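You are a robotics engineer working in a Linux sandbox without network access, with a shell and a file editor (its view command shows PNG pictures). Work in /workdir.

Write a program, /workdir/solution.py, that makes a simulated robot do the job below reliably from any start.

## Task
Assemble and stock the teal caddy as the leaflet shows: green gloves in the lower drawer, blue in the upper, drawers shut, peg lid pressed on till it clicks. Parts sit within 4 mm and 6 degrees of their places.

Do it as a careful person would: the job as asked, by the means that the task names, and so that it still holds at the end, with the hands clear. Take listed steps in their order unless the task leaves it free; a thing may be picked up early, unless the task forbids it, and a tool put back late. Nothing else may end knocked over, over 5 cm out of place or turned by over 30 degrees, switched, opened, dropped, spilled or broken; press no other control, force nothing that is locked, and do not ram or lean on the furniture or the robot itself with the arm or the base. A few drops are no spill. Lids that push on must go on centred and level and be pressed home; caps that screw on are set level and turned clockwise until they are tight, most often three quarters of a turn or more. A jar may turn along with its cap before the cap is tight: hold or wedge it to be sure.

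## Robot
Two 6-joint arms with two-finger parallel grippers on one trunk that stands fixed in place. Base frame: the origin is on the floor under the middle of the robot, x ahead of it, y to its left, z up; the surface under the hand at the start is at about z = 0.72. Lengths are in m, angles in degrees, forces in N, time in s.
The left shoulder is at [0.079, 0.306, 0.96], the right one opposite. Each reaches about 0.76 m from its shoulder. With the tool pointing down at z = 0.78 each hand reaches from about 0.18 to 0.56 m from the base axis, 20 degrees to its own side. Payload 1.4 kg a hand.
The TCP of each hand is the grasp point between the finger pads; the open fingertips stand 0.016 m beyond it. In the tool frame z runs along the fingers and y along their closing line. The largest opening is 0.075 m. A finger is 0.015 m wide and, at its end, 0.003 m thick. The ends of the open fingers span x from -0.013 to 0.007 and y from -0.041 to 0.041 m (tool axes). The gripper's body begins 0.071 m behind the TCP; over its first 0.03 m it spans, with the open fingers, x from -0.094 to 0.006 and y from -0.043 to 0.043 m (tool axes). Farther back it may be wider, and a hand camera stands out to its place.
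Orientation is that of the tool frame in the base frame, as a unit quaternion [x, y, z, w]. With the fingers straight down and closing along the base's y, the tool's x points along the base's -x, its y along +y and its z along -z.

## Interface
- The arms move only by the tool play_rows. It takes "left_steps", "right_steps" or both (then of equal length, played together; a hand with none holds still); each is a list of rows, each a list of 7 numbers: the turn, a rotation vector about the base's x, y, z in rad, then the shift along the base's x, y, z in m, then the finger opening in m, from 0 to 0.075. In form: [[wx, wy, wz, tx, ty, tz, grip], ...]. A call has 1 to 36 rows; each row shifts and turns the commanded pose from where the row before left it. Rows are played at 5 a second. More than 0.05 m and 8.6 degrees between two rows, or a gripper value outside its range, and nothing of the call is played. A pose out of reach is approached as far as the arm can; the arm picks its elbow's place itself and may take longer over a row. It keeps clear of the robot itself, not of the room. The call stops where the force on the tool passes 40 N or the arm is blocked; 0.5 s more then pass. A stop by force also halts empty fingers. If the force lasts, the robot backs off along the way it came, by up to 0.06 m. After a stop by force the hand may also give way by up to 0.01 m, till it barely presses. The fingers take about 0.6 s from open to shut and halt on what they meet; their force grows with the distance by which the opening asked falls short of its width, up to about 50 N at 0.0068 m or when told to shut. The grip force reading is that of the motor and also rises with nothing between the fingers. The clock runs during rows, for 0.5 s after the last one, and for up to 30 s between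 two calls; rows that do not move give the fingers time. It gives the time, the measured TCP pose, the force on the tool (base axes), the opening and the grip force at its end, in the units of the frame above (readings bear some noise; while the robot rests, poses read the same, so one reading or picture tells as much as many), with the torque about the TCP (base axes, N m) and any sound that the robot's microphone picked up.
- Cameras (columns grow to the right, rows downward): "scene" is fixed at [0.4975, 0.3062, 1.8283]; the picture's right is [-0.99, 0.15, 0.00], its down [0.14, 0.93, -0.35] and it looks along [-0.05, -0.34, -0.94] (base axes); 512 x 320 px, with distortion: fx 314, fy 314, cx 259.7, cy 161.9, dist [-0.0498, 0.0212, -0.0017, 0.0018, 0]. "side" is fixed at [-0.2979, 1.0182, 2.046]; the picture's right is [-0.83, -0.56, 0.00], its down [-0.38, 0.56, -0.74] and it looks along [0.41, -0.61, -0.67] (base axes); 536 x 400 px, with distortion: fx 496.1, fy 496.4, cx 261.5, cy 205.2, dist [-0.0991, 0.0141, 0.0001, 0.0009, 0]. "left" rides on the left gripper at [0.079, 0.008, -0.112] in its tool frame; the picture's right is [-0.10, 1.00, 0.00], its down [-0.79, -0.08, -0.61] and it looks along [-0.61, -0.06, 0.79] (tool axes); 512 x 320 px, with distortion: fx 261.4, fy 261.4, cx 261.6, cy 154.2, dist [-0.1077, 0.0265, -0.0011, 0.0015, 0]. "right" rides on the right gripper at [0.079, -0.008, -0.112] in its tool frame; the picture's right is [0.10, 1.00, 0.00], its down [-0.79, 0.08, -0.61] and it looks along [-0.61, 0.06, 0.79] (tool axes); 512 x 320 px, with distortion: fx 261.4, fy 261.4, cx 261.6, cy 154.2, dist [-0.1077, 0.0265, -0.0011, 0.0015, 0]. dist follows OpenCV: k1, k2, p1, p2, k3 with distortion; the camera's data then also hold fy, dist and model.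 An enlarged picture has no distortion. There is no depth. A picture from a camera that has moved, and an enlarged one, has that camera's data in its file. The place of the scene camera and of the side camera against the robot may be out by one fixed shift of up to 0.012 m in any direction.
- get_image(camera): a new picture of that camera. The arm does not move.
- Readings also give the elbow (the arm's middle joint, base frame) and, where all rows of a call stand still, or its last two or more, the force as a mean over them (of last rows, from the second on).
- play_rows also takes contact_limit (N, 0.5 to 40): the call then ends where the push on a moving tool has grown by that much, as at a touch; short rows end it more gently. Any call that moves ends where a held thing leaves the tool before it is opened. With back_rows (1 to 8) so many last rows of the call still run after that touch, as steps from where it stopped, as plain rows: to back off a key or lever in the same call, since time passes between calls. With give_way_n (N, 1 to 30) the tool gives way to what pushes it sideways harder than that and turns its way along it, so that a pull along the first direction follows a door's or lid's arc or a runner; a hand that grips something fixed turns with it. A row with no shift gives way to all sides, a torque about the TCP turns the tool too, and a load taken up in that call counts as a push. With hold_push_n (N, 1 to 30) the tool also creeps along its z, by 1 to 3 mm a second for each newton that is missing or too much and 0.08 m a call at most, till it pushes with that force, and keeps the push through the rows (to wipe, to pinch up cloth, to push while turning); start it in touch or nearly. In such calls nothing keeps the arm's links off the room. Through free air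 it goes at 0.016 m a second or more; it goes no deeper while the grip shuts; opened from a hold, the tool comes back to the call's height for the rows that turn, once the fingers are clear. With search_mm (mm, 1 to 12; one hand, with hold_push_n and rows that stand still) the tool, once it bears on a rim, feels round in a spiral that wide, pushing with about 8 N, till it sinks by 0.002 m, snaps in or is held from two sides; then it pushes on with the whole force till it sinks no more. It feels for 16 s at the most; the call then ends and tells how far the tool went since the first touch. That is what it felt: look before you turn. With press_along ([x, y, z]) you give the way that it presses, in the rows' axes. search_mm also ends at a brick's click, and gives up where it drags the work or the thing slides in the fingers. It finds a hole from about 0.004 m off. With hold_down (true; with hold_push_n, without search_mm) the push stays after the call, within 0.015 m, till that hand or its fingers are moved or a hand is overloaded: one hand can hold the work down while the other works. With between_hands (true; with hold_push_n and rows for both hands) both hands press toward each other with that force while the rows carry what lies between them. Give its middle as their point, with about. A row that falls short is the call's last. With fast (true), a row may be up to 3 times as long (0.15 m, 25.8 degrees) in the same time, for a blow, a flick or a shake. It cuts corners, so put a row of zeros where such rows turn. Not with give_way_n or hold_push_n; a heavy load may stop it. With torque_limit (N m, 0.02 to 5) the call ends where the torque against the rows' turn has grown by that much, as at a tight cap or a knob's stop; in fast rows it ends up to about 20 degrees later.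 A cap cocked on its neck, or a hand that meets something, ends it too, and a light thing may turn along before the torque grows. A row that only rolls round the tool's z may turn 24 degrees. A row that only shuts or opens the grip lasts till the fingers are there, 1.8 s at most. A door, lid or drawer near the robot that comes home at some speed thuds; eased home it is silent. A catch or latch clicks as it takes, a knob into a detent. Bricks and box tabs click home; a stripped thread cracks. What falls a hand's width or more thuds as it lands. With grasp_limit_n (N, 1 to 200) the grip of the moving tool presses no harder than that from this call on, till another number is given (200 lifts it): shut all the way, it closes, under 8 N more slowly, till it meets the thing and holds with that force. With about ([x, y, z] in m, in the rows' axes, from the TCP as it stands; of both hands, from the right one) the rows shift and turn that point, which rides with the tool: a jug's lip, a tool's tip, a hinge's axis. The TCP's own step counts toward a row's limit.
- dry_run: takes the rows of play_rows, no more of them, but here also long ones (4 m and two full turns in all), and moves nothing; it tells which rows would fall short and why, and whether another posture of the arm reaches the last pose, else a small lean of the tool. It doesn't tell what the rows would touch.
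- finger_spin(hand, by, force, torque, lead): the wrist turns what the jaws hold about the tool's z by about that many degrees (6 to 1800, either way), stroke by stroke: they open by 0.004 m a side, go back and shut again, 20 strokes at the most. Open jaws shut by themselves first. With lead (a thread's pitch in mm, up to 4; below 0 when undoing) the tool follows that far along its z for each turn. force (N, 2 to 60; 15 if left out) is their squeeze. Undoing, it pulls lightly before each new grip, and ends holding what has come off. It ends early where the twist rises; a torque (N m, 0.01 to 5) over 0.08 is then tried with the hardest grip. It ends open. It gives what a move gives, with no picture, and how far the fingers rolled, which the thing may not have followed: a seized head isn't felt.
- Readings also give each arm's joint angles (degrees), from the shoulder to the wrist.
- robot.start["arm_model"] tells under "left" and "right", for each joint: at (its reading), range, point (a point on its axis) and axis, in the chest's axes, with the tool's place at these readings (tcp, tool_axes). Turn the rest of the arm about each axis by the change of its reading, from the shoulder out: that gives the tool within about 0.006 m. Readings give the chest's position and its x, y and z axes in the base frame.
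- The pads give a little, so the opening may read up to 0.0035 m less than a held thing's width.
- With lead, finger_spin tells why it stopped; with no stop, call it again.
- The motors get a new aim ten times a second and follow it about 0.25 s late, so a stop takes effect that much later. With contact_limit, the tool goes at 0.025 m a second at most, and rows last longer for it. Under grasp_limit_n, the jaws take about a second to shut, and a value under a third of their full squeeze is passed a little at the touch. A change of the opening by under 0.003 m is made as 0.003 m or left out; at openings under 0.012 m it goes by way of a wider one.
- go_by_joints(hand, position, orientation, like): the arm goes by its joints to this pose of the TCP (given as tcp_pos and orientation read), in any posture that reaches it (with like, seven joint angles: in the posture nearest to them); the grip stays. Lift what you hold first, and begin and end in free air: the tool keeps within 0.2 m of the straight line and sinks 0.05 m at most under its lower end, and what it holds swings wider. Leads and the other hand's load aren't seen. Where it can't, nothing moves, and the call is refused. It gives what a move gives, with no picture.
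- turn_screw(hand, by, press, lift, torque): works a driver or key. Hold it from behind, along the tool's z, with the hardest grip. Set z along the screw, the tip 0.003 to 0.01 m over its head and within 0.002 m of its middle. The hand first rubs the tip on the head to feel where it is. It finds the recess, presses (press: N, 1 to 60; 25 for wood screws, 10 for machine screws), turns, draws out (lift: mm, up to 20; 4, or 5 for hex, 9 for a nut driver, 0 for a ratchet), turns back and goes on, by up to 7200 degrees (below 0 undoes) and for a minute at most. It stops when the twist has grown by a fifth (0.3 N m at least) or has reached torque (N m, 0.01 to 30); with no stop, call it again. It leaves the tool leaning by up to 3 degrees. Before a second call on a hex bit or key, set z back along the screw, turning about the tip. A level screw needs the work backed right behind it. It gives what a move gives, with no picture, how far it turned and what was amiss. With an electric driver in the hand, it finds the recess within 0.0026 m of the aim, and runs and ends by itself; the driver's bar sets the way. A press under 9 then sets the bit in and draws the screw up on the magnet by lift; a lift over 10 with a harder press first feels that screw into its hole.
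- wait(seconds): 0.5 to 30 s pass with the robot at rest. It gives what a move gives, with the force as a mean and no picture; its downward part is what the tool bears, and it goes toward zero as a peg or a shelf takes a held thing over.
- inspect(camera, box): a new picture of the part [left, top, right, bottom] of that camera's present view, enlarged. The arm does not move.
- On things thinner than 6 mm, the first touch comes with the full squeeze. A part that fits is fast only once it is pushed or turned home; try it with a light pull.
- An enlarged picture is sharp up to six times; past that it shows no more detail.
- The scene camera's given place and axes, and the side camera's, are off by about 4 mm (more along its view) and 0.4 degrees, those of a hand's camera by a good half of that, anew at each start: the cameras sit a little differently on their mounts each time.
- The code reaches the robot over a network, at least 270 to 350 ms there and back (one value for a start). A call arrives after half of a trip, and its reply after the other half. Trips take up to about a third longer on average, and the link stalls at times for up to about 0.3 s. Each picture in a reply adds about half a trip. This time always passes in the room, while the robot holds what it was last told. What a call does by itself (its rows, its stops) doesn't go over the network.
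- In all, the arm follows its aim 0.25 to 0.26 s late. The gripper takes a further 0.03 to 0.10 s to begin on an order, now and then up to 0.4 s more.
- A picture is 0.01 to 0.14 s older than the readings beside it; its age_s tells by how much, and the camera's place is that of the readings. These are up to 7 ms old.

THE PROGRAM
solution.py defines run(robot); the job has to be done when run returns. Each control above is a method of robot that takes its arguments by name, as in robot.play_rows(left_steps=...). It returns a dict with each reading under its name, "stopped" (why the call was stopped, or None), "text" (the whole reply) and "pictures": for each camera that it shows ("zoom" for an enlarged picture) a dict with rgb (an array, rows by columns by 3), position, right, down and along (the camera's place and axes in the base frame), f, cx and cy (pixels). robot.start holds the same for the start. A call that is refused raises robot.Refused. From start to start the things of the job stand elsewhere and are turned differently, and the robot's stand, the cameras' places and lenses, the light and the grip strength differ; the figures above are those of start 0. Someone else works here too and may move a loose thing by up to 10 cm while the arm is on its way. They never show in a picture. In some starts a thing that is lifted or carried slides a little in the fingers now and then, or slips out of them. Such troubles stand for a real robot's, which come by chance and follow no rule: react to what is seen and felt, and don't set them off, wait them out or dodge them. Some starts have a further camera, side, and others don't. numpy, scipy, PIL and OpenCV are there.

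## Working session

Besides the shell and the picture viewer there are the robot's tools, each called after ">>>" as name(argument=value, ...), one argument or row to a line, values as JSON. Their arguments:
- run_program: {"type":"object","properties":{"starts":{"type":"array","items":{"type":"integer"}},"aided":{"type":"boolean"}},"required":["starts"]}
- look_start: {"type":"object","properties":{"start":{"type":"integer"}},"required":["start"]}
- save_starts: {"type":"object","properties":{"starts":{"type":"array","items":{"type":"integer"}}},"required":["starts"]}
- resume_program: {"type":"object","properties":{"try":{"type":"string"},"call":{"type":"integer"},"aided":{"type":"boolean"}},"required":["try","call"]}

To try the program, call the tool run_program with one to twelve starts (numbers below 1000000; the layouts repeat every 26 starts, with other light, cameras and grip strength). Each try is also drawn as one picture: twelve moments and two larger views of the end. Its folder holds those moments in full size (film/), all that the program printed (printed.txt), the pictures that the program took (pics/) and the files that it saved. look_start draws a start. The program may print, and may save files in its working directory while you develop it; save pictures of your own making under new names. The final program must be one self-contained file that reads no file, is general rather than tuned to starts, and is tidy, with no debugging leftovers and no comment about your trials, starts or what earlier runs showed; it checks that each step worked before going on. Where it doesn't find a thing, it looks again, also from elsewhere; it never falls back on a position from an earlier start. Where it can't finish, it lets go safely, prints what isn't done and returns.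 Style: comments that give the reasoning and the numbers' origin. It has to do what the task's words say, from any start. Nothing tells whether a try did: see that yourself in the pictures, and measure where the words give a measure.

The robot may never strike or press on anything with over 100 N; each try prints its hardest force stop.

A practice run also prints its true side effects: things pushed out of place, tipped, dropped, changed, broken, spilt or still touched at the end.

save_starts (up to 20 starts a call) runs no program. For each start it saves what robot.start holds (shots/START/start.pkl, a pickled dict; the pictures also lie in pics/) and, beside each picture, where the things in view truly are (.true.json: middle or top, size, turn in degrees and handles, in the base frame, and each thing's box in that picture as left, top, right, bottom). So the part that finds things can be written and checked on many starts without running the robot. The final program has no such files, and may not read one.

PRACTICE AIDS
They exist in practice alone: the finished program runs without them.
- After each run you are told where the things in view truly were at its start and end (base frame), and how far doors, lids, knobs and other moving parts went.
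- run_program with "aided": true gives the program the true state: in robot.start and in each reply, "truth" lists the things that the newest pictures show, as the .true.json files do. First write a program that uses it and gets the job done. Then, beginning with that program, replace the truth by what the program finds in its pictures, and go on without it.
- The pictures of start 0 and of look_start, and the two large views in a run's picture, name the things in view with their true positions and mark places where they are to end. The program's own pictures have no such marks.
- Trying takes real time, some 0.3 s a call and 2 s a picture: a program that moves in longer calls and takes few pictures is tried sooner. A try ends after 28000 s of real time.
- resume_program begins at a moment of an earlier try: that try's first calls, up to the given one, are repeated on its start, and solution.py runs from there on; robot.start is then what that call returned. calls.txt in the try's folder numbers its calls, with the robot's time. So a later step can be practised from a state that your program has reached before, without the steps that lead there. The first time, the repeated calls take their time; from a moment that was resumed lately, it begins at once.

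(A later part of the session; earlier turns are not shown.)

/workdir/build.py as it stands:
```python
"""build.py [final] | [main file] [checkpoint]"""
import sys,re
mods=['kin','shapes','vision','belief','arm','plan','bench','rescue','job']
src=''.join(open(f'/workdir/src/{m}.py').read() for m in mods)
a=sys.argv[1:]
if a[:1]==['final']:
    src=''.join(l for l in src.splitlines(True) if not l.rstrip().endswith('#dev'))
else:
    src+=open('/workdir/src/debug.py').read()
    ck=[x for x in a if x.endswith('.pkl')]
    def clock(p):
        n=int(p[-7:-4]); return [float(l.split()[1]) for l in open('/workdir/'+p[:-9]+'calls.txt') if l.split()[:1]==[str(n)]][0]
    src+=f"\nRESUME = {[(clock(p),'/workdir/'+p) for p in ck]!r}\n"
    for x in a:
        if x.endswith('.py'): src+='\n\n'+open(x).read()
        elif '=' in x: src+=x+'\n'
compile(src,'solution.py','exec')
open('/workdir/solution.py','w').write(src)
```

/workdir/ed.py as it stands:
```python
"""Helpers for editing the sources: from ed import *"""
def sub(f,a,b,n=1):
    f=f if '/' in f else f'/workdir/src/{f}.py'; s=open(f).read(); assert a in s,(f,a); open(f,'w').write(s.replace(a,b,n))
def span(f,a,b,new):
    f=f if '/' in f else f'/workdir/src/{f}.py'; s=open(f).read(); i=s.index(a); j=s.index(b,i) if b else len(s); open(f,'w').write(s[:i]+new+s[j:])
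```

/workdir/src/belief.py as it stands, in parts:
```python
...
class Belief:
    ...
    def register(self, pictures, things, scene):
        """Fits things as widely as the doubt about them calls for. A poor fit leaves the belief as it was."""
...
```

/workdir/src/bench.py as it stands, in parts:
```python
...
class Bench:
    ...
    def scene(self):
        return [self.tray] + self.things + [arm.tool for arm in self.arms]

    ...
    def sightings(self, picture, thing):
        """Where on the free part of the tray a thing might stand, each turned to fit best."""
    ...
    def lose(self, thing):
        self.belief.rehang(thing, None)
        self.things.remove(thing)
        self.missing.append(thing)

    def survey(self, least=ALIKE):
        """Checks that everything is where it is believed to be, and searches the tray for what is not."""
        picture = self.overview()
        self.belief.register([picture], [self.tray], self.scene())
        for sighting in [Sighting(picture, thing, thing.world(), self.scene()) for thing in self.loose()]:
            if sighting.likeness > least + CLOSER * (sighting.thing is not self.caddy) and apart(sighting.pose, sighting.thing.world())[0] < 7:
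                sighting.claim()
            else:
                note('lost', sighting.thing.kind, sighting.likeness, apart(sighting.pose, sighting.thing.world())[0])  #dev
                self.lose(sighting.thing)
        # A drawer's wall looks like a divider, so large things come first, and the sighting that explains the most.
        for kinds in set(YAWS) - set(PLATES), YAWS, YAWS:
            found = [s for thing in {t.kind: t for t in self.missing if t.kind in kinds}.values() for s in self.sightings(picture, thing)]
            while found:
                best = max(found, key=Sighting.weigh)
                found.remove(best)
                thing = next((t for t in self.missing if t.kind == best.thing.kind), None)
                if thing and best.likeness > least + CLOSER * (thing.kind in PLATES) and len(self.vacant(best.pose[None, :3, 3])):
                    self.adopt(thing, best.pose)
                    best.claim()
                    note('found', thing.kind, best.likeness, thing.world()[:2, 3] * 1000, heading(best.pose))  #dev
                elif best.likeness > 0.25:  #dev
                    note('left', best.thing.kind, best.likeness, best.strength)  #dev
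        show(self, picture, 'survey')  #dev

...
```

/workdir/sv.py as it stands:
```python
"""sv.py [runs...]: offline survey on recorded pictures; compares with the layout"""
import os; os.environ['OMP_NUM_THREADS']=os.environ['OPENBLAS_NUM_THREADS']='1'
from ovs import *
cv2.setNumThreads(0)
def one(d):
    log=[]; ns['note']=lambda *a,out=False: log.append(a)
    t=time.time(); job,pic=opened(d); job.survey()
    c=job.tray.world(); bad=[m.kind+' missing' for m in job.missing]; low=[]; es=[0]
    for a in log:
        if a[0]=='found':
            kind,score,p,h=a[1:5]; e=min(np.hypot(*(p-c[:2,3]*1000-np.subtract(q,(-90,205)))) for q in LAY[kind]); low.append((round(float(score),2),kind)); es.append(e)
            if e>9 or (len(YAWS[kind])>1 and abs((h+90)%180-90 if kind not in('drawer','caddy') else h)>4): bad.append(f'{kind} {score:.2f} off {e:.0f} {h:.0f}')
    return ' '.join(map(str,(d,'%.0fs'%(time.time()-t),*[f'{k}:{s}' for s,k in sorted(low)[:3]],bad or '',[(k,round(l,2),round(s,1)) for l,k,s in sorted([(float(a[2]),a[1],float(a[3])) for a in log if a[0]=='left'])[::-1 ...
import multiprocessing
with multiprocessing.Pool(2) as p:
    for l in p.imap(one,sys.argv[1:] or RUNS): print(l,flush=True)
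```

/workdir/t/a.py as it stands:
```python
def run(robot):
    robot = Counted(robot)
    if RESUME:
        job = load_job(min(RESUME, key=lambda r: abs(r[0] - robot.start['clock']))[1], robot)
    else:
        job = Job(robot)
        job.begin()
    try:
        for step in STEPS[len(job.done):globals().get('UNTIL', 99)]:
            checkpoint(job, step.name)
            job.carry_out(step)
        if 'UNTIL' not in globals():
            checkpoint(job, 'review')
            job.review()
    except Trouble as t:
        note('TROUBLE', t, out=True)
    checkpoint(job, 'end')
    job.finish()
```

```bash
cd /workdir && python3 - <<'E'
from ed import *
sub('bench',"""        self.belief.register([picture], [self.tray], self.scene())
        for sighting in [""","""        self.belief.register([picture], [self.tray], self.scene())
        doubtful = []
        for sighting in [""")
sub('bench',"""                self.lose(sighting.thing)
""","""                self.lose(sighting.thing)
                doubtful.append(sighting)
""")
sub('bench',"""for s in self.sightings(picture, thing)]
""","""for s in self.sightings(picture, thing)]
            found += [s for s in doubtful if s.thing.kind in kinds]
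""")
E
python3 build.py t/a.py && python3 sv.py 2>&1 | tail -22
```

```text
018_start10 21s caddy:0.67 blue:0.69 green:0.71  [('long', 0.58, 4.2), ('long', 0.58, 4.2)] err 6.7
018_start12 21s blue:0.69 green:0.72 red:0.74  [('long', 0.53, 4.0), ('lid', 0.46, 3.4)] err 4.5
018_start14 12s caddy:0.71 blue:0.72 green:0.76  [] err 6.5
018_start21 17s caddy:0.69 blue:0.71 pink:0.74  [('long', 0.47, 3.2)] err 5.1
026_start0 18s caddy:0.63 blue:0.69 pink:0.72  [('long', 0.33, 1.6)] err 4.6
026_start6 15s caddy:0.69 blue:0.71 red:0.73  [('lid', 0.4, 2.0), ('long', 0.36, 1.6)] err 5.3
026_start7 14s drawer:0.61 blue:0.68 drawer:0.69  [('long', 0.52, 2.8), ('lid', 0.35, 2.6)] err 3.4
027_start100 16s blue:0.68 drawer:0.7 drawer:0.71  [('long', 0.51, 2.7), ('lid', 0.46, 4.9)] err 3.4
027_start101 12s blue:0.72 caddy:0.73 green:0.75  [('lid', 0.34, 2.2), ('short', 0.31, 1.3)] err 5.5
027_start102 18s drawer:0.67 blue:0.68 drawer:0.68  [('lid', 0.43, 3.2), ('lid', 0.34, 1.5)] err 4.0
027_start103 20s caddy:0.68 blue:0.69 drawer:0.71  [('short', 0.52, 2.9), ('short', 0.5, 1.8)] err 6.1
027_start104 17s caddy:0.65 blue:0.7 green:0.74  [('lid', 0.52, 4.2), ('short', 0.48, 2.2)] err 4.9
027_start105 18s caddy:0.69 blue:0.7 green:0.74  [('short', 0.52, 2.4), ('short', 0.51, 2.3)] err 5.3
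027_start106 16s blue:0.68 caddy:0.7 drawer:0.71  [('long', 0.57, 3.2), ('long', 0.48, 2.8)] err 5.2
027_start109 17s blue:0.7 caddy:0.71 green:0.74  [('lid', 0.4, 2.8)] err 5.3
027_start110 16s blue:0.63 drawer:0.63 lid:0.64  [('long', 0.45, 5.2), ('long', 0.34, 4.0)] err 6.9
027_start114 18s caddy:0.63 blue:0.68 green:0.72  [('long', 0.53, 3.0), ('short', 0.53, 2.1)] err 3.3
027_start117 17s caddy:0.69 blue:0.7 brown:0.73  [('long', 0.59, 3.1), ('long', 0.53, 3.0)] err 4.7
027_start122 17s caddy:0.63 blue:0.67 red:0.7  [('short', 0.53, 2.6), ('long', 0.51, 3.9)] err 4.7
```

>>> run_program(
  starts=[232,233,234,235,236,237,238,239,240,241,242,243],
  aided=true,
)

```text
start 232: the program ran to its end; ended at 1504 s after 641 calls; force stops 0; side effects: none; picture: runs/036_start232/film.png
truly, at the start (base frame, m): long divider middle [0.62, -0.21, 0.753], turned 0.0 degrees; short divider middle [0.455, -0.07, 0.747], turned -90.0 degrees; short divider middle [0.455, -0.112, 0.747], turned -90.0 degrees; short divider middle [0.455, -0.154, 0.747], turned -90.0 degrees; white drawer middle [0.615, 0.32, 0.746], turned -90.0 degrees; white drawer middle [0.615, 0.193, 0.746], turned -90.0 degrees; green glove bundle middle [0.43, 0.325, 0.734], turned -90.0 degrees; blue glove bundle middle [0.43, 0.23, 0.734], turned -90.0 degrees; plaster tape roll middle [0.405, 0.15, 0.736], turned -90.0 degrees; pink lotion bottle middle [0.48, -0.335, 0.78], turned -90.0 degrees; red dressing carton middle [0.48, -0.255, 0.764], turned -90.0 degrees; brown antiseptic bottle middle [0.395, -0.205, 0.763], turned -90.0 degrees; yellow cotton bud tub middle [0.395, -0.27, 0.764], turned -90.0 degrees; purple gauze roll middle [0.395, -0.34, 0.761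], turned -90.0 degrees; peg lid middle [0.625, -0.31, 0.746], turned -90.0 degrees; grey parts tray middle [0.53, -0.005, 0.729], turned -90.0 degrees
truly, at the end (base frame, m): long divider middle [0.63, -0.047, 0.757], turned 100.0 degrees; short divider middle [0.598, -0.079, 0.751], turned -80.0 degrees; short divider middle [0.666, -0.041, 0.751], turned -79.0 degrees; short divider middle [0.589, -0.028, 0.751], turned -80.0 degrees; white drawer middle [0.581, 0.076, 0.8], turned -80.0 degrees; white drawer middle [0.595, 0.079, 0.75], turned -80.0 degrees; green glove bundle middle [0.619, 0.08, 0.742], turned -81.0 degrees; blue glove bundle middle [0.603, 0.096, 0.792], turned -79.0 degrees; plaster tape roll middle [0.633, -0.024, 0.813], turned 131.0 degrees; pink lotion bottle middle [0.675, -0.023, 0.785], turned -69.0 degrees; red dressing carton middle [0.685, -0.081, 0.768], turned -79.0 degrees; brown antiseptic bottle middle [0.603, 0.001, 0.767], turned -92.0 degrees; yellow cotton bud tub middle [0.608, -0.053, 0.768], turned -112.0 degrees; purple gauze roll middle [0.618, -0.101, 0.765], turned -83.0 degrees; peg lid middle [0.633, -0.023, 0.815], turned 103.0 degrees
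Attempt 1 at the peg lid: the right arm was stopped: stopped in row 8 (right hand): the held thing left the tool; the commanded pose is now the measured one.
Attempt 2 at the peg lid: the lid is not where it was.
Attempt 3 at the peg lid: the fingers shut to 0.0 mm on the lid.
Attempt 1 at the upper drawer: the caddy is not where it was.
Attempt 2 at the upper drawer: the caddy is not seen.
Attempt 3 at the upper drawer: the caddy is not seen.
Attempt 4 at the upper drawer: the caddy is not seen.
Attempt 5 at the upper drawer: the caddy is not seen.
Attempt 6 at the upper drawer: the caddy is not seen.
[632] TROUBLE the upper drawer could not be fitted

start 233: the program ran to its end; ended at 1198 s after 586 calls; force stops 0; side effects: none; picture: runs/036_start233/film.png
truly, at the start (base frame, m): long divider middle [0.67, -0.31, 0.753], turned 0.0 degrees; short divider middle [0.505, -0.17, 0.747], turned -90.0 degrees; short divider middle [0.505, -0.212, 0.747], turned -90.0 degrees; short divider middle [0.505, -0.254, 0.747], turned -90.0 degrees; white drawer middle [0.665, 0.22, 0.746], turned -90.0 degrees; white drawer middle [0.665, 0.093, 0.746], turned -90.0 degrees; green glove bundle middle [0.48, 0.225, 0.734], turned -90.0 degrees; blue glove bundle middle [0.48, 0.13, 0.734], turned -90.0 degrees; plaster tape roll middle [0.455, 0.05, 0.736], turned -90.0 degrees; pink lotion bottle middle [0.53, -0.435, 0.78], turned -90.0 degrees; red dressing carton middle [0.53, -0.355, 0.764], turned -90.0 degrees; brown antiseptic bottle middle [0.445, -0.305, 0.763], turned -90.0 degrees; yellow cotton bud tub middle [0.445, -0.37, 0.764], turned -90.0 degrees; purple gauze roll middle [0.445, -0.44, 0.761], turned -90.0 degrees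; peg lid middle [0.675, -0.41, 0.746], turned -90.0 degrees
truly, at the end (base frame, m): long divider middle [0.632, -0.156, 0.757], turned 90.0 degrees; short divider middle [0.669, -0.156, 0.751], turned -90.0 degrees; short divider middle [0.595, -0.182, 0.751], turned -90.0 degrees; short divider middle [0.596, -0.129, 0.751], turned -90.0 degrees; white drawer middle [0.621, -0.026, 0.8], turned -91.0 degrees; white drawer middle [0.62, -0.029, 0.75], turned -91.0 degrees; green glove bundle middle [0.63, -0.027, 0.742], turned -90.0 degrees; blue glove bundle middle [0.632, -0.03, 0.792], turned -92.0 degrees; plaster tape roll middle [0.634, -0.027, 0.846], turned -91.0 degrees; pink lotion bottle middle [0.674, -0.117, 0.784], turned -90.0 degrees; red dressing carton middle [0.669, -0.193, 0.768], turned -90.0 degrees; brown antiseptic bottle middle [0.598, -0.103, 0.767], turned -91.0 degrees; yellow cotton bud tub middle [0.593, -0.155, 0.768], turned -91.0 degrees; purple gauze roll middle [0.593, -0.207, 0.765], turned -90.0 degrees; peg lid middle [0.632, -0.027, 0.847], turned -91.0 degrees
Attempt 1 at the brown bottle: the right arm was stopped: row 2 (row 2: the arm would meet the other arm; short by 0.004 m and 0.0 degrees).

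start 234: the program ran to its end; ended at 1151 s after 543 calls; force stops 0; side effects: none; picture: runs/036_start234/film.png
truly, at the start (base frame, m): long divider middle [0.62, -0.26, 0.753], turned 0.0 degrees; short divider middle [0.455, -0.12, 0.747], turned -90.0 degrees; short divider middle [0.455, -0.162, 0.747], turned -90.0 degrees; short divider middle [0.455, -0.204, 0.747], turned -90.0 degrees; white drawer middle [0.615, 0.27, 0.746], turned -90.0 degrees; white drawer middle [0.615, 0.143, 0.746], turned -90.0 degrees; green glove bundle middle [0.43, 0.275, 0.734], turned -90.0 degrees; blue glove bundle middle [0.43, 0.18, 0.734], turned -90.0 degrees; plaster tape roll middle [0.405, 0.1, 0.736], turned -90.0 degrees; pink lotion bottle middle [0.48, -0.385, 0.78], turned -90.0 degrees; red dressing carton middle [0.48, -0.305, 0.764], turned -90.0 degrees; brown antiseptic bottle middle [0.395, -0.255, 0.763], turned -90.0 degrees; yellow cotton bud tub middle [0.395, -0.32, 0.764], turned -90.0 degrees; purple gauze roll middle [0.395, -0.39, 0.761], turned -90.0 degrees; peg lid middle [0.625, -0.36, 0.746], turned -90.0 degrees; grey parts tray middle [0.53, -0.055, 0.729], turned -90.0 degrees
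truly, at the end (base frame, m): long divider middle [0.586, -0.108, 0.757], turned 90.0 degrees; short divider middle [0.623, -0.107, 0.751], turned -90.0 degrees; short divider middle [0.55, -0.134, 0.751], turned -90.0 degrees; short divider middle [0.55, -0.082, 0.751], turned -90.0 degrees; white drawer middle [0.575, 0.022, 0.8], turned -90.0 degrees; white drawer middle [0.574, 0.022, 0.75], turned -91.0 degrees; green glove bundle middle [0.584, 0.021, 0.742], turned -91.0 degrees; blue glove bundle middle [0.583, 0.021, 0.792], turned -91.0 degrees; plaster tape roll middle [0.585, 0.021, 0.846], turned -89.0 degrees; pink lotion bottle middle [0.623, -0.068, 0.784], turned -90.0 degrees; red dressing carton middle [0.624, -0.147, 0.768], turned -89.0 degrees; brown antiseptic bottle middle [0.548, -0.056, 0.767], turned -90.0 degrees; yellow cotton bud tub middle [0.546, -0.107, 0.768], turned -90.0 degrees; purple gauze roll middle [0.55, -0.161, 0.765], turned -89.0 degrees; peg lid middle [0.586, 0.021, 0.847], turned -90.0 degrees

start 235: the program ran to its end; ended at 1149 s after 503 calls; force stops 0; side effects: none; picture: runs/036_start235/film.png
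truly, at the start (base frame, m): long divider middle [0.62, -0.31, 0.753], turned 0.0 degrees; short divider middle [0.455, -0.17, 0.747], turned -90.0 degrees; short divider middle [0.455, -0.212, 0.747], turned -90.0 degrees; short divider middle [0.455, -0.254, 0.747], turned -90.0 degrees; white drawer middle [0.615, 0.22, 0.746], turned -90.0 degrees; white drawer middle [0.615, 0.093, 0.746], turned -90.0 degrees; green glove bundle middle [0.43, 0.225, 0.734], turned -90.0 degrees; blue glove bundle middle [0.43, 0.13, 0.734], turned -90.0 degrees; plaster tape roll middle [0.405, 0.05, 0.736], turned -90.0 degrees; pink lotion bottle middle [0.48, -0.435, 0.78], turned -90.0 degrees; red dressing carton middle [0.48, -0.355, 0.764], turned -90.0 degrees; brown antiseptic bottle middle [0.395, -0.305, 0.763], turned -90.0 degrees; yellow cotton bud tub middle [0.395, -0.37, 0.764], turned -90.0 degrees; purple gauze roll middle [0.395, -0.44, 0.761], turned -90.0 degrees; peg lid middle [0.625, -0.41, 0.746], turned -90.0 degrees; grey parts tray middle [0.53, -0.105, 0.729], turned -90.0 degrees
truly, at the end (base frame, m): long divider middle [0.581, -0.158, 0.757], turned 90.0 degrees; short divider middle [0.618, -0.159, 0.751], turned -90.0 degrees; short divider middle [0.544, -0.184, 0.751], turned -90.0 degrees; short divider middle [0.545, -0.132, 0.751], turned -90.0 degrees; white drawer middle [0.57, -0.029, 0.75], turned -90.0 degrees; white drawer middle [0.568, -0.03, 0.8], turned -91.0 degrees; green glove bundle middle [0.581, -0.03, 0.742], turned -89.0 degrees; blue glove bundle middle [0.582, -0.03, 0.792], turned -91.0 degrees; plaster tape roll middle [0.583, -0.03, 0.846], turned -90.0 degrees; pink lotion bottle middle [0.617, -0.12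, 0.784], turned -91.0 degrees; red dressing carton middle [0.619, -0.196, 0.768], turned -90.0 degrees; brown antiseptic bottle middle [0.543, -0.107, 0.767], turned -90.0 degrees; yellow cotton bud tub middle [0.542, -0.159, 0.768], turned -91.0 degrees; purple gauze roll middle [0.543, -0.21, 0.765], turned -90.0 degrees; peg lid middle [0.581, -0.03, 0.847], turned -91.0 degrees

start 236: the program ran to its end; ended at 1222 s after 556 calls; force stops 0; side effects: none; picture: runs/036_start236/film.png
truly, at the start (base frame, m): long divider middle [0.67, -0.36, 0.753], turned 0.0 degrees; short divider middle [0.505, -0.22, 0.747], turned -90.0 degrees; short divider middle [0.505, -0.262, 0.747], turned -90.0 degrees; short divider middle [0.505, -0.304, 0.747], turned -90.0 degrees; white drawer middle [0.665, 0.17, 0.746], turned -90.0 degrees; white drawer middle [0.665, 0.043, 0.746], turned -90.0 degrees; green glove bundle middle [0.48, 0.175, 0.734], turned -90.0 degrees; blue glove bundle middle [0.48, 0.08, 0.734], turned -90.0 degrees; plaster tape roll middle [0.455, 0.0, 0.736], turned -90.0 degrees; pink lotion bottle middle [0.53, -0.485, 0.78], turned -90.0 degrees; red dressing carton middle [0.53, -0.405, 0.764], turned -90.0 degrees; brown antiseptic bottle middle [0.445, -0.355, 0.763], turned -90.0 degrees; yellow cotton bud tub middle [0.445, -0.42, 0.764], turned -90.0 degrees; purple gauze roll middle [0.445, -0.49, 0.761], turned -90.0 degrees; peg lid middle [0.675, -0.46, 0.746], turned -90.0 degrees
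truly, at the end (base frame, m): long divider middle [0.634, -0.205, 0.757], turned 90.0 degrees; short divider middle [0.597, -0.23, 0.751], turned -89.0 degrees; short divider middle [0.671, -0.204, 0.751], turned -90.0 degrees; short divider middle [0.597, -0.178, 0.751], turned -90.0 degrees; white drawer middle [0.622, -0.075, 0.8], turned -90.0 degrees; white drawer middle [0.622, -0.075, 0.75], turned -90.0 degrees; green glove bundle middle [0.633, -0.075, 0.742], turned -90.0 degrees; blue glove bundle middle [0.636, -0.075, 0.792], turned -91.0 degrees; plaster tape roll middle [0.633, -0.076, 0.846], turned -90.0 degrees; pink lotion bottle middle [0.673, -0.164, 0.784], turned -90.0 degrees; red dressing carton middle [0.671, -0.243, 0.768], turned -90.0 degrees; brown antiseptic bottle middle [0.598, -0.153, 0.767], turned -89.0 degrees; yellow cotton bud tub middle [0.595, -0.206, 0.768], turned -90.0 degrees; purple gauze roll middle [0.597, -0.257, 0.765], turned -90.0 degrees; peg lid middle [0.634, -0.076, 0.847], turned -90.0 degrees
Attempt 1 at the lower drawer: the drawer is not where it was.
Attempt 1 at the peg lid: the right arm was stopped: stopped in row 6 (right hand): the held thing left the tool; the commanded pose is now the measured one.

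start 237: the program ran to its end; ended at 1229 s after 569 calls; force stops 0; side effects: none; picture: runs/036_start237/film.png
truly, at the start (base frame, m): long divider middle [0.62, -0.31, 0.753], turned 0.0 degrees; short divider middle [0.455, -0.17, 0.747], turned -90.0 degrees; short divider middle [0.455, -0.212, 0.747], turned -90.0 degrees; short divider middle [0.455, -0.254, 0.747], turned -90.0 degrees; white drawer middle [0.615, 0.22, 0.746], turned -90.0 degrees; white drawer middle [0.615, 0.093, 0.746], turned -90.0 degrees; green glove bundle middle [0.43, 0.225, 0.734], turned -90.0 degrees; blue glove bundle middle [0.43, 0.13, 0.734], turned -90.0 degrees; plaster tape roll middle [0.405, 0.05, 0.736], turned -90.0 degrees; pink lotion bottle middle [0.48, -0.435, 0.78], turned -90.0 degrees; red dressing carton middle [0.48, -0.355, 0.764], turned -90.0 degrees; brown antiseptic bottle middle [0.395, -0.305, 0.763], turned -90.0 degrees; yellow cotton bud tub middle [0.395, -0.37, 0.764], turned -90.0 degrees; purple gauze roll middle [0.395, -0.44, 0.761], turned -90.0 degrees; peg lid middle [0.625, -0.41, 0.746], turned -90.0 degrees; grey parts tray middle [0.53, -0.105, 0.729], turned -90.0 degrees
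truly, at the end (base frame, m): long divider middle [0.603, -0.147, 0.757], turned 90.0 degrees; short divider middle [0.567, -0.174, 0.751], turned -90.0 degrees; short divider middle [0.64, -0.147, 0.751], turned -90.0 degrees; short divider middle [0.567, -0.122, 0.751], turned -90.0 degrees; white drawer middle [0.59, -0.018, 0.8], turned -90.0 degrees; white drawer middle [0.59, -0.019, 0.75], turned -91.0 degrees; green glove bundle middle [0.601, -0.018, 0.742], turned -89.0 degrees; blue glove bundle middle [0.601, -0.019, 0.792], turned -89.0 degrees; plaster tape roll middle [0.601, -0.02, 0.846], turned -89.0 degrees; pink lotion bottle middle [0.639, -0.108, 0.784], turned -90.0 degrees; red dressing carton middle [0.642, -0.186, 0.768], turned -90.0 degrees; brown antiseptic bottle middle [0.565, -0.096, 0.767], turned -90.0 degrees; yellow cotton bud tub middle [0.566, -0.148, 0.768], turned -89.0 degrees; purple gauze roll middle [0.565, -0.199, 0.765], turned -89.0 degrees; peg lid middle [0.602, -0.019, 0.847], turned -90.0 degrees
Attempt 1 at the front left divider: the right arm was stopped: row 5 (row 5: the arm would meet the other arm; short by 0.004 m and 0.0 degrees).
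Attempt 1 at the blue gloves: the part rests on something above its place.

start 238: the program ran to its end; ended at 1470 s after 607 calls; force stops 0; side effects: none; picture: runs/036_start238/film.png
truly, at the start (base frame, m): long divider middle [0.62, -0.26, 0.753], turned 0.0 degrees; short divider middle [0.455, -0.12, 0.747], turned -90.0 degrees; short divider middle [0.455, -0.162, 0.747], turned -90.0 degrees; short divider middle [0.455, -0.204, 0.747], turned -90.0 degrees; white drawer middle [0.615, 0.27, 0.746], turned -90.0 degrees; white drawer middle [0.615, 0.143, 0.746], turned -90.0 degrees; green glove bundle middle [0.43, 0.275, 0.734], turned -90.0 degrees; blue glove bundle middle [0.43, 0.18, 0.734], turned -90.0 degrees; plaster tape roll middle [0.405, 0.1, 0.736], turned -90.0 degrees; pink lotion bottle middle [0.48, -0.385, 0.78], turned -90.0 degrees; red dressing carton middle [0.48, -0.305, 0.764], turned -90.0 degrees; brown antiseptic bottle middle [0.395, -0.255, 0.763], turned -90.0 degrees; yellow cotton bud tub middle [0.395, -0.32, 0.764], turned -90.0 degrees; purple gauze roll middle [0.395, -0.39, 0.761], turned -90.0 degrees; peg lid middle [0.625, -0.36, 0.746], turned -90.0 degrees; grey parts tray middle [0.53, -0.055, 0.729], turned -90.0 degrees
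truly, at the end (base frame, m): long divider middle [0.58, -0.112, 0.757], turned 90.0 degrees; short divider middle [0.617, -0.112, 0.751], turned -90.0 degrees; short divider middle [0.543, -0.137, 0.751], turned -90.0 degrees; short divider middle [0.543, -0.085, 0.751], turned -90.0 degrees; white drawer middle [0.568, 0.017, 0.8], turned -90.0 degrees; white drawer middle [0.568, 0.017, 0.75], turned -90.0 degrees; green glove bundle middle [0.577, 0.016, 0.742], turned -91.0 degrees; blue glove bundle middle [0.58, 0.016, 0.792], turned -90.0 degrees; plaster tape roll middle [0.579, 0.017, 0.846], turned -90.0 degrees; pink lotion bottle middle [0.615, -0.072, 0.784], turned -90.0 degrees; red dressing carton middle [0.616, -0.15, 0.768], turned -90.0 degrees; brown antiseptic bottle middle [0.543, -0.061, 0.767], turned -91.0 degrees; yellow cotton bud tub middle [0.542, -0.111, 0.768], turned -91.0 degrees; purple gauze roll middle [0.544, -0.163, 0.765], turned -91.0 degrees; peg lid middle [0.579, 0.017, 0.847], turned -90.0 degrees
Attempt 1 at the long divider: the short is not where it was.
Attempt 2 at the long divider: the short is not where it was.
Attempt 3 at the long divider: the short is not where it was.
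Attempt 4 at the long divider: the short is not where it was.
Attempt 5 at the long divider: the short is not where it was.

start 239: the program ran to its end; ended at 1049 s after 468 calls; force stops 0; side effects: none; picture: runs/036_start239/film.png
truly, at the start (base frame, m): long divider middle [0.62, -0.21, 0.753], turned 0.0 degrees; short divider middle [0.455, -0.07, 0.747], turned -90.0 degrees; short divider middle [0.455, -0.112, 0.747], turned -90.0 degrees; short divider middle [0.455, -0.154, 0.747], turned -90.0 degrees; white drawer middle [0.615, 0.32, 0.746], turned -90.0 degrees; white drawer middle [0.615, 0.193, 0.746], turned -90.0 degrees; green glove bundle middle [0.43, 0.325, 0.734], turned -90.0 degrees; blue glove bundle middle [0.43, 0.23, 0.734], turned -90.0 degrees; plaster tape roll middle [0.405, 0.15, 0.736], turned -90.0 degrees; pink lotion bottle middle [0.48, -0.335, 0.78], turned -90.0 degrees; red dressing carton middle [0.48, -0.255, 0.764], turned -90.0 degrees; brown antiseptic bottle middle [0.395, -0.205, 0.763], turned -90.0 degrees; yellow cotton bud tub middle [0.395, -0.27, 0.764], turned -90.0 degrees; purple gauze roll middle [0.395, -0.34, 0.761], turned -90.0 degrees; peg lid middle [0.625, -0.31, 0.746], turned -90.0 degrees; grey parts tray middle [0.53, -0.005, 0.729], turned -90.0 degrees
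truly, at the end (base frame, m): long divider middle [0.584, -0.08, 0.757], turned 90.0 degrees; short divider middle [0.547, -0.054, 0.751], turned -90.0 degrees; short divider middle [0.621, -0.08, 0.751], turned -90.0 degrees; short divider middle [0.547, -0.106, 0.751], turned -90.0 degrees; white drawer middle [0.572, 0.048, 0.75], turned -90.0 degrees; white drawer middle [0.572, 0.049, 0.8], turned -90.0 degrees; green glove bundle middle [0.581, 0.048, 0.742], turned -90.0 degrees; blue glove bundle middle [0.58, 0.046, 0.792], turned -92.0 degrees; plaster tape roll middle [0.584, 0.049, 0.846], turned -89.0 degrees; pink lotion bottle middle [0.62, -0.042, 0.784], turned -90.0 degrees; red dressing carton middle [0.62, -0.118, 0.768], turned -90.0 degrees; brown antiseptic bottle middle [0.548, -0.028, 0.767], turned -90.0 degrees; yellow cotton bud tub middle [0.545, -0.082, 0.768], turned -90.0 degrees; purple gauze roll middle [0.546, -0.134, 0.765], turned -90.0 degrees; peg lid middle [0.584, 0.048, 0.847], turned -90.0 degrees

start 240: the program ran to its end; ended at 1241 s after 581 calls; force stops 0; side effects: none; picture: runs/036_start240/film.png
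truly, at the start (base frame, m): long divider middle [0.67, -0.31, 0.753], turned 0.0 degrees; short divider middle [0.505, -0.17, 0.747], turned -90.0 degrees; short divider middle [0.505, -0.212, 0.747], turned -90.0 degrees; short divider middle [0.505, -0.254, 0.747], turned -90.0 degrees; white drawer middle [0.665, 0.22, 0.746], turned -90.0 degrees; white drawer middle [0.665, 0.093, 0.746], turned -90.0 degrees; green glove bundle middle [0.48, 0.225, 0.734], turned -90.0 degrees; blue glove bundle middle [0.48, 0.13, 0.734], turned -90.0 degrees; plaster tape roll middle [0.455, 0.05, 0.736], turned -90.0 degrees; pink lotion bottle middle [0.53, -0.435, 0.78], turned -90.0 degrees; red dressing carton middle [0.53, -0.355, 0.764], turned -90.0 degrees; brown antiseptic bottle middle [0.445, -0.305, 0.763], turned -90.0 degrees; yellow cotton bud tub middle [0.445, -0.37, 0.764], turned -90.0 degrees; purple gauze roll middle [0.445, -0.44, 0.761], turned -90.0 degrees; peg lid middle [0.675, -0.41, 0.746], turned -90.0 degrees
truly, at the end (base frame, m): long divider middle [0.637, -0.149, 0.757], turned 91.0 degrees; short divider middle [0.599, -0.123, 0.751], turned -89.0 degrees; short divider middle [0.673, -0.149, 0.751], turned -89.0 degrees; short divider middle [0.6, -0.176, 0.751], turned -90.0 degrees; white drawer middle [0.623, -0.021, 0.75], turned -90.0 degrees; white drawer middle [0.623, -0.02, 0.8], turned -90.0 degrees; green glove bundle middle [0.623, -0.008, 0.742], turned -87.0 degrees; blue glove bundle middle [0.637, -0.018, 0.792], turned -88.0 degrees; plaster tape roll middle [0.634, -0.021, 0.846], turned -89.0 degrees; pink lotion bottle middle [0.673, -0.108, 0.784], turned -93.0 degrees; red dressing carton middle [0.674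, -0.188, 0.768], turned -89.0 degrees; brown antiseptic bottle middle [0.598, -0.097, 0.767], turned -89.0 degrees; yellow cotton bud tub middle [0.598, -0.151, 0.768], turned -89.0 degrees; purple gauze roll middle [0.599, -0.202, 0.765], turned -89.0 degrees; peg lid middle [0.635, -0.021, 0.847], turned -89.0 degrees

start 241: the program ran to its end; ended at 1222 s after 521 calls; force stops 0; side effects: none; picture: runs/036_start241/film.png
truly, at the start (base frame, m): long divider middle [0.67, -0.21, 0.753], turned 0.0 degrees; short divider middle [0.505, -0.07, 0.747], turned -90.0 degrees; short divider middle [0.505, -0.112, 0.747], turned -90.0 degrees; short divider middle [0.505, -0.154, 0.747], turned -90.0 degrees; white drawer middle [0.665, 0.32, 0.746], turned -90.0 degrees; white drawer middle [0.665, 0.193, 0.746], turned -90.0 degrees; green glove bundle middle [0.48, 0.325, 0.734], turned -90.0 degrees; blue glove bundle middle [0.48, 0.23, 0.734], turned -90.0 degrees; plaster tape roll middle [0.455, 0.15, 0.736], turned -90.0 degrees; pink lotion bottle middle [0.53, -0.335, 0.78], turned -90.0 degrees; red dressing carton middle [0.53, -0.255, 0.764], turned -90.0 degrees; brown antiseptic bottle middle [0.445, -0.205, 0.763], turned -90.0 degrees; yellow cotton bud tub middle [0.445, -0.27, 0.764], turned -90.0 degrees; purple gauze roll middle [0.445, -0.34, 0.761], turned -90.0 degrees; peg lid middle [0.675, -0.31, 0.746], turned -90.0 degrees; grey parts tray middle [0.58, -0.005, 0.729], turned -90.0 degrees
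truly, at the end (base frame, m): long divider middle [0.635, -0.083, 0.757], turned 91.0 degrees; short divider middle [0.599, -0.057, 0.751], turned -90.0 degrees; short divider middle [0.673, -0.082, 0.751], turned -89.0 degrees; short divider middle [0.599, -0.109, 0.751], turned -89.0 degrees; white drawer middle [0.622, 0.044, 0.75], turned -89.0 degrees; white drawer middle [0.622, 0.045, 0.8], turned -89.0 degrees; green glove bundle middle [0.631, 0.045, 0.742], turned -90.0 degrees; blue glove bundle middle [0.633, 0.046, 0.792], turned -89.0 degrees; plaster tape roll middle [0.632, 0.046, 0.846], turned -89.0 degrees; pink lotion bottle middle [0.67, -0.046, 0.784], turned -89.0 degrees; red dressing carton middle [0.674, -0.122, 0.768], turned -90.0 degrees; brown antiseptic bottle middle [0.597, -0.033, 0.767], turned -89.0 degrees; yellow cotton bud tub middle [0.597, -0.083, 0.768], turned -89.0 degrees; purple gauze roll middle [0.6, -0.133, 0.765], turned -89.0 degrees; peg lid middle [0.633, 0.046, 0.847], turned -89.0 degrees

start 242: the program ran to its end; ended at 1250 s after 551 calls; force stops 0; side effects: none; picture: runs/036_start242/film.png
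truly, at the start (base frame, m): long divider middle [0.67, -0.21, 0.753], turned 0.0 degrees; short divider middle [0.505, -0.07, 0.747], turned -90.0 degrees; short divider middle [0.505, -0.112, 0.747], turned -90.0 degrees; short divider middle [0.505, -0.154, 0.747], turned -90.0 degrees; white drawer middle [0.665, 0.32, 0.746], turned -90.0 degrees; white drawer middle [0.665, 0.193, 0.746], turned -90.0 degrees; green glove bundle middle [0.48, 0.325, 0.734], turned -90.0 degrees; blue glove bundle middle [0.48, 0.23, 0.734], turned -90.0 degrees; plaster tape roll middle [0.455, 0.15, 0.736], turned -90.0 degrees; pink lotion bottle middle [0.53, -0.335, 0.78], turned -90.0 degrees; red dressing carton middle [0.53, -0.255, 0.764], turned -90.0 degrees; brown antiseptic bottle middle [0.445, -0.205, 0.763], turned -90.0 degrees; yellow cotton bud tub middle [0.445, -0.27, 0.764], turned -90.0 degrees; purple gauze roll middle [0.445, -0.34, 0.761], turned -90.0 degrees; peg lid middle [0.675, -0.31, 0.746], turned -90.0 degrees; grey parts tray middle [0.58, -0.005, 0.729], turned -90.0 degrees
truly, at the end (base frame, m): long divider middle [0.632, -0.079, 0.757], turned 90.0 degrees; short divider middle [0.595, -0.105, 0.751], turned -90.0 degrees; short divider middle [0.669, -0.079, 0.751], turned -90.0 degrees; short divider middle [0.595, -0.053, 0.751], turned -90.0 degrees; white drawer middle [0.62, 0.05, 0.8], turned -90.0 degrees; white drawer middle [0.617, 0.05, 0.75], turned -91.0 degrees; green glove bundle middle [0.629, 0.049, 0.742], turned -90.0 degrees; blue glove bundle middle [0.63, 0.047, 0.792], turned -89.0 degrees; plaster tape roll middle [0.632, 0.05, 0.846], turned -90.0 degrees; pink lotion bottle middle [0.669, -0.039,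 0.784], turned -90.0 degrees; red dressing carton middle [0.669, -0.117, 0.768], turned -90.0 degrees; brown antiseptic bottle middle [0.595, -0.025, 0.767], turned -90.0 degrees; yellow cotton bud tub middle [0.595, -0.079, 0.768], turned -90.0 degrees; purple gauze roll middle [0.595, -0.129, 0.765], turned -90.0 degrees; peg lid middle [0.631, 0.05, 0.847], turned -89.0 degrees

start 243: the program ran to its end; ended at 1160 s after 502 calls; force stops 0; side effects: none; picture: runs/036_start243/film.png
truly, at the start (base frame, m): long divider middle [0.62, -0.21, 0.753], turned 0.0 degrees; short divider middle [0.455, -0.07, 0.747], turned -90.0 degrees; short divider middle [0.455, -0.112, 0.747], turned -90.0 degrees; short divider middle [0.455, -0.154, 0.747], turned -90.0 degrees; white drawer middle [0.615, 0.32, 0.746], turned -90.0 degrees; white drawer middle [0.615, 0.193, 0.746], turned -90.0 degrees; green glove bundle middle [0.43, 0.325, 0.734], turned -90.0 degrees; blue glove bundle middle [0.43, 0.23, 0.734], turned -90.0 degrees; plaster tape roll middle [0.405, 0.15, 0.736], turned -90.0 degrees; pink lotion bottle middle [0.48, -0.335, 0.78], turned -90.0 degrees; red dressing carton middle [0.48, -0.255, 0.764], turned -90.0 degrees; brown antiseptic bottle middle [0.395, -0.205, 0.763], turned -90.0 degrees; yellow cotton bud tub middle [0.395, -0.27, 0.764], turned -90.0 degrees; purple gauze roll middle [0.395, -0.34, 0.761], turned -90.0 degrees; peg lid middle [0.625, -0.31, 0.746], turned -90.0 degrees; packet of large gloves middle [0.661, 0.492, 0.723], its own corners [[0.548, 0.399, 0.721], [0.663, 0.405, 0.72], [0.663, 0.58, 0.72], [0.549, 0.584, 0.726]], 75% lying open
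truly, at the end (base frame, m): long divider middle [0.595, -0.076, 0.757], turned 90.0 degrees; short divider middle [0.558, -0.102, 0.751], turned -90.0 degrees; short divider middle [0.632, -0.076, 0.751], turned -90.0 degrees; short divider middle [0.558, -0.05, 0.751], turned -90.0 degrees; white drawer middle [0.582, 0.053, 0.8], turned -91.0 degrees; white drawer middle [0.583, 0.053, 0.75], turned -90.0 degrees; green glove bundle middle [0.594, 0.054, 0.742], turned -90.0 degrees; blue glove bundle middle [0.593, 0.055, 0.792], turned -91.0 degrees; plaster tape roll middle [0.596, 0.052, 0.846], turned -90.0 degrees; pink lotion bottle middle [0.634, -0.036, 0.784], turned -90.0 degrees; red dressing carton middle [0.632, -0.114, 0.768], turned -91.0 degrees; brown antiseptic bottle middle [0.558, -0.023, 0.767], turned -91.0 degrees; yellow cotton bud tub middle [0.555, -0.077, 0.768], turned -91.0 degrees; purple gauze roll middle [0.558, -0.13, 0.765], turned -87.0 degrees; peg lid middle [0.595, 0.052, 0.847], turned -91.0 degrees
```

```bash
cd /workdir && cp -r src src_036; grep -n "TROUBLE\|checkpoint" runs/036_start232/log.txt | sed -E 's/ real .*//' | cut -c1-200
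```

```text
49:[26] checkpoint the long divider
110:[76] checkpoint the back divider
148:[107] checkpoint the front right divider
176:[130] checkpoint the front left divider
209:[156] checkpoint the lower drawer
254:[192] checkpoint the green gloves
282:[210] checkpoint the upper drawer
323:[244] checkpoint the blue gloves
354:[265] checkpoint the peg lid
372:[276] TROUBLE the right arm was stopped: stopped in row 8 (right hand): the held thing left the tool; the commanded pose is now the measured one
373:[276] checkpoint trouble
399:[294] TROUBLE the lid is not where it was
400:[294] checkpoint trouble
433:[318] TROUBLE the fingers shut to 0.0 mm on the lid
434:[318] checkpoint trouble
501:[376] checkpoint the tape roll
538:[405] checkpoint the purple gauze roll
579:[438] checkpoint the yellow tub
620:[472] checkpoint the brown bottle
661:[506] checkpoint the red carton
705:[543] checkpoint the pink bottle
746:[577] checkpoint review
774:[594] TROUBLE the caddy is not where it was
775:[594] checkpoint trouble
786:[604] TROUBLE the caddy is not seen
787:[604] checkpoint trouble
792:[611] TROUBLE the caddy is not seen
793:[611] checkpoint trouble
798:[618] TROUBLE the caddy is not seen
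799:[618] checkpoint trouble
804:[625] TROUBLE the caddy is not seen
805:[625] checkpoint trouble
810:[632] TROUBLE the caddy is not seen
811:[632] checkpoint trouble
812:[632] TROUBLE the upper drawer could not be fitted
813:[632] checkpoint end
```

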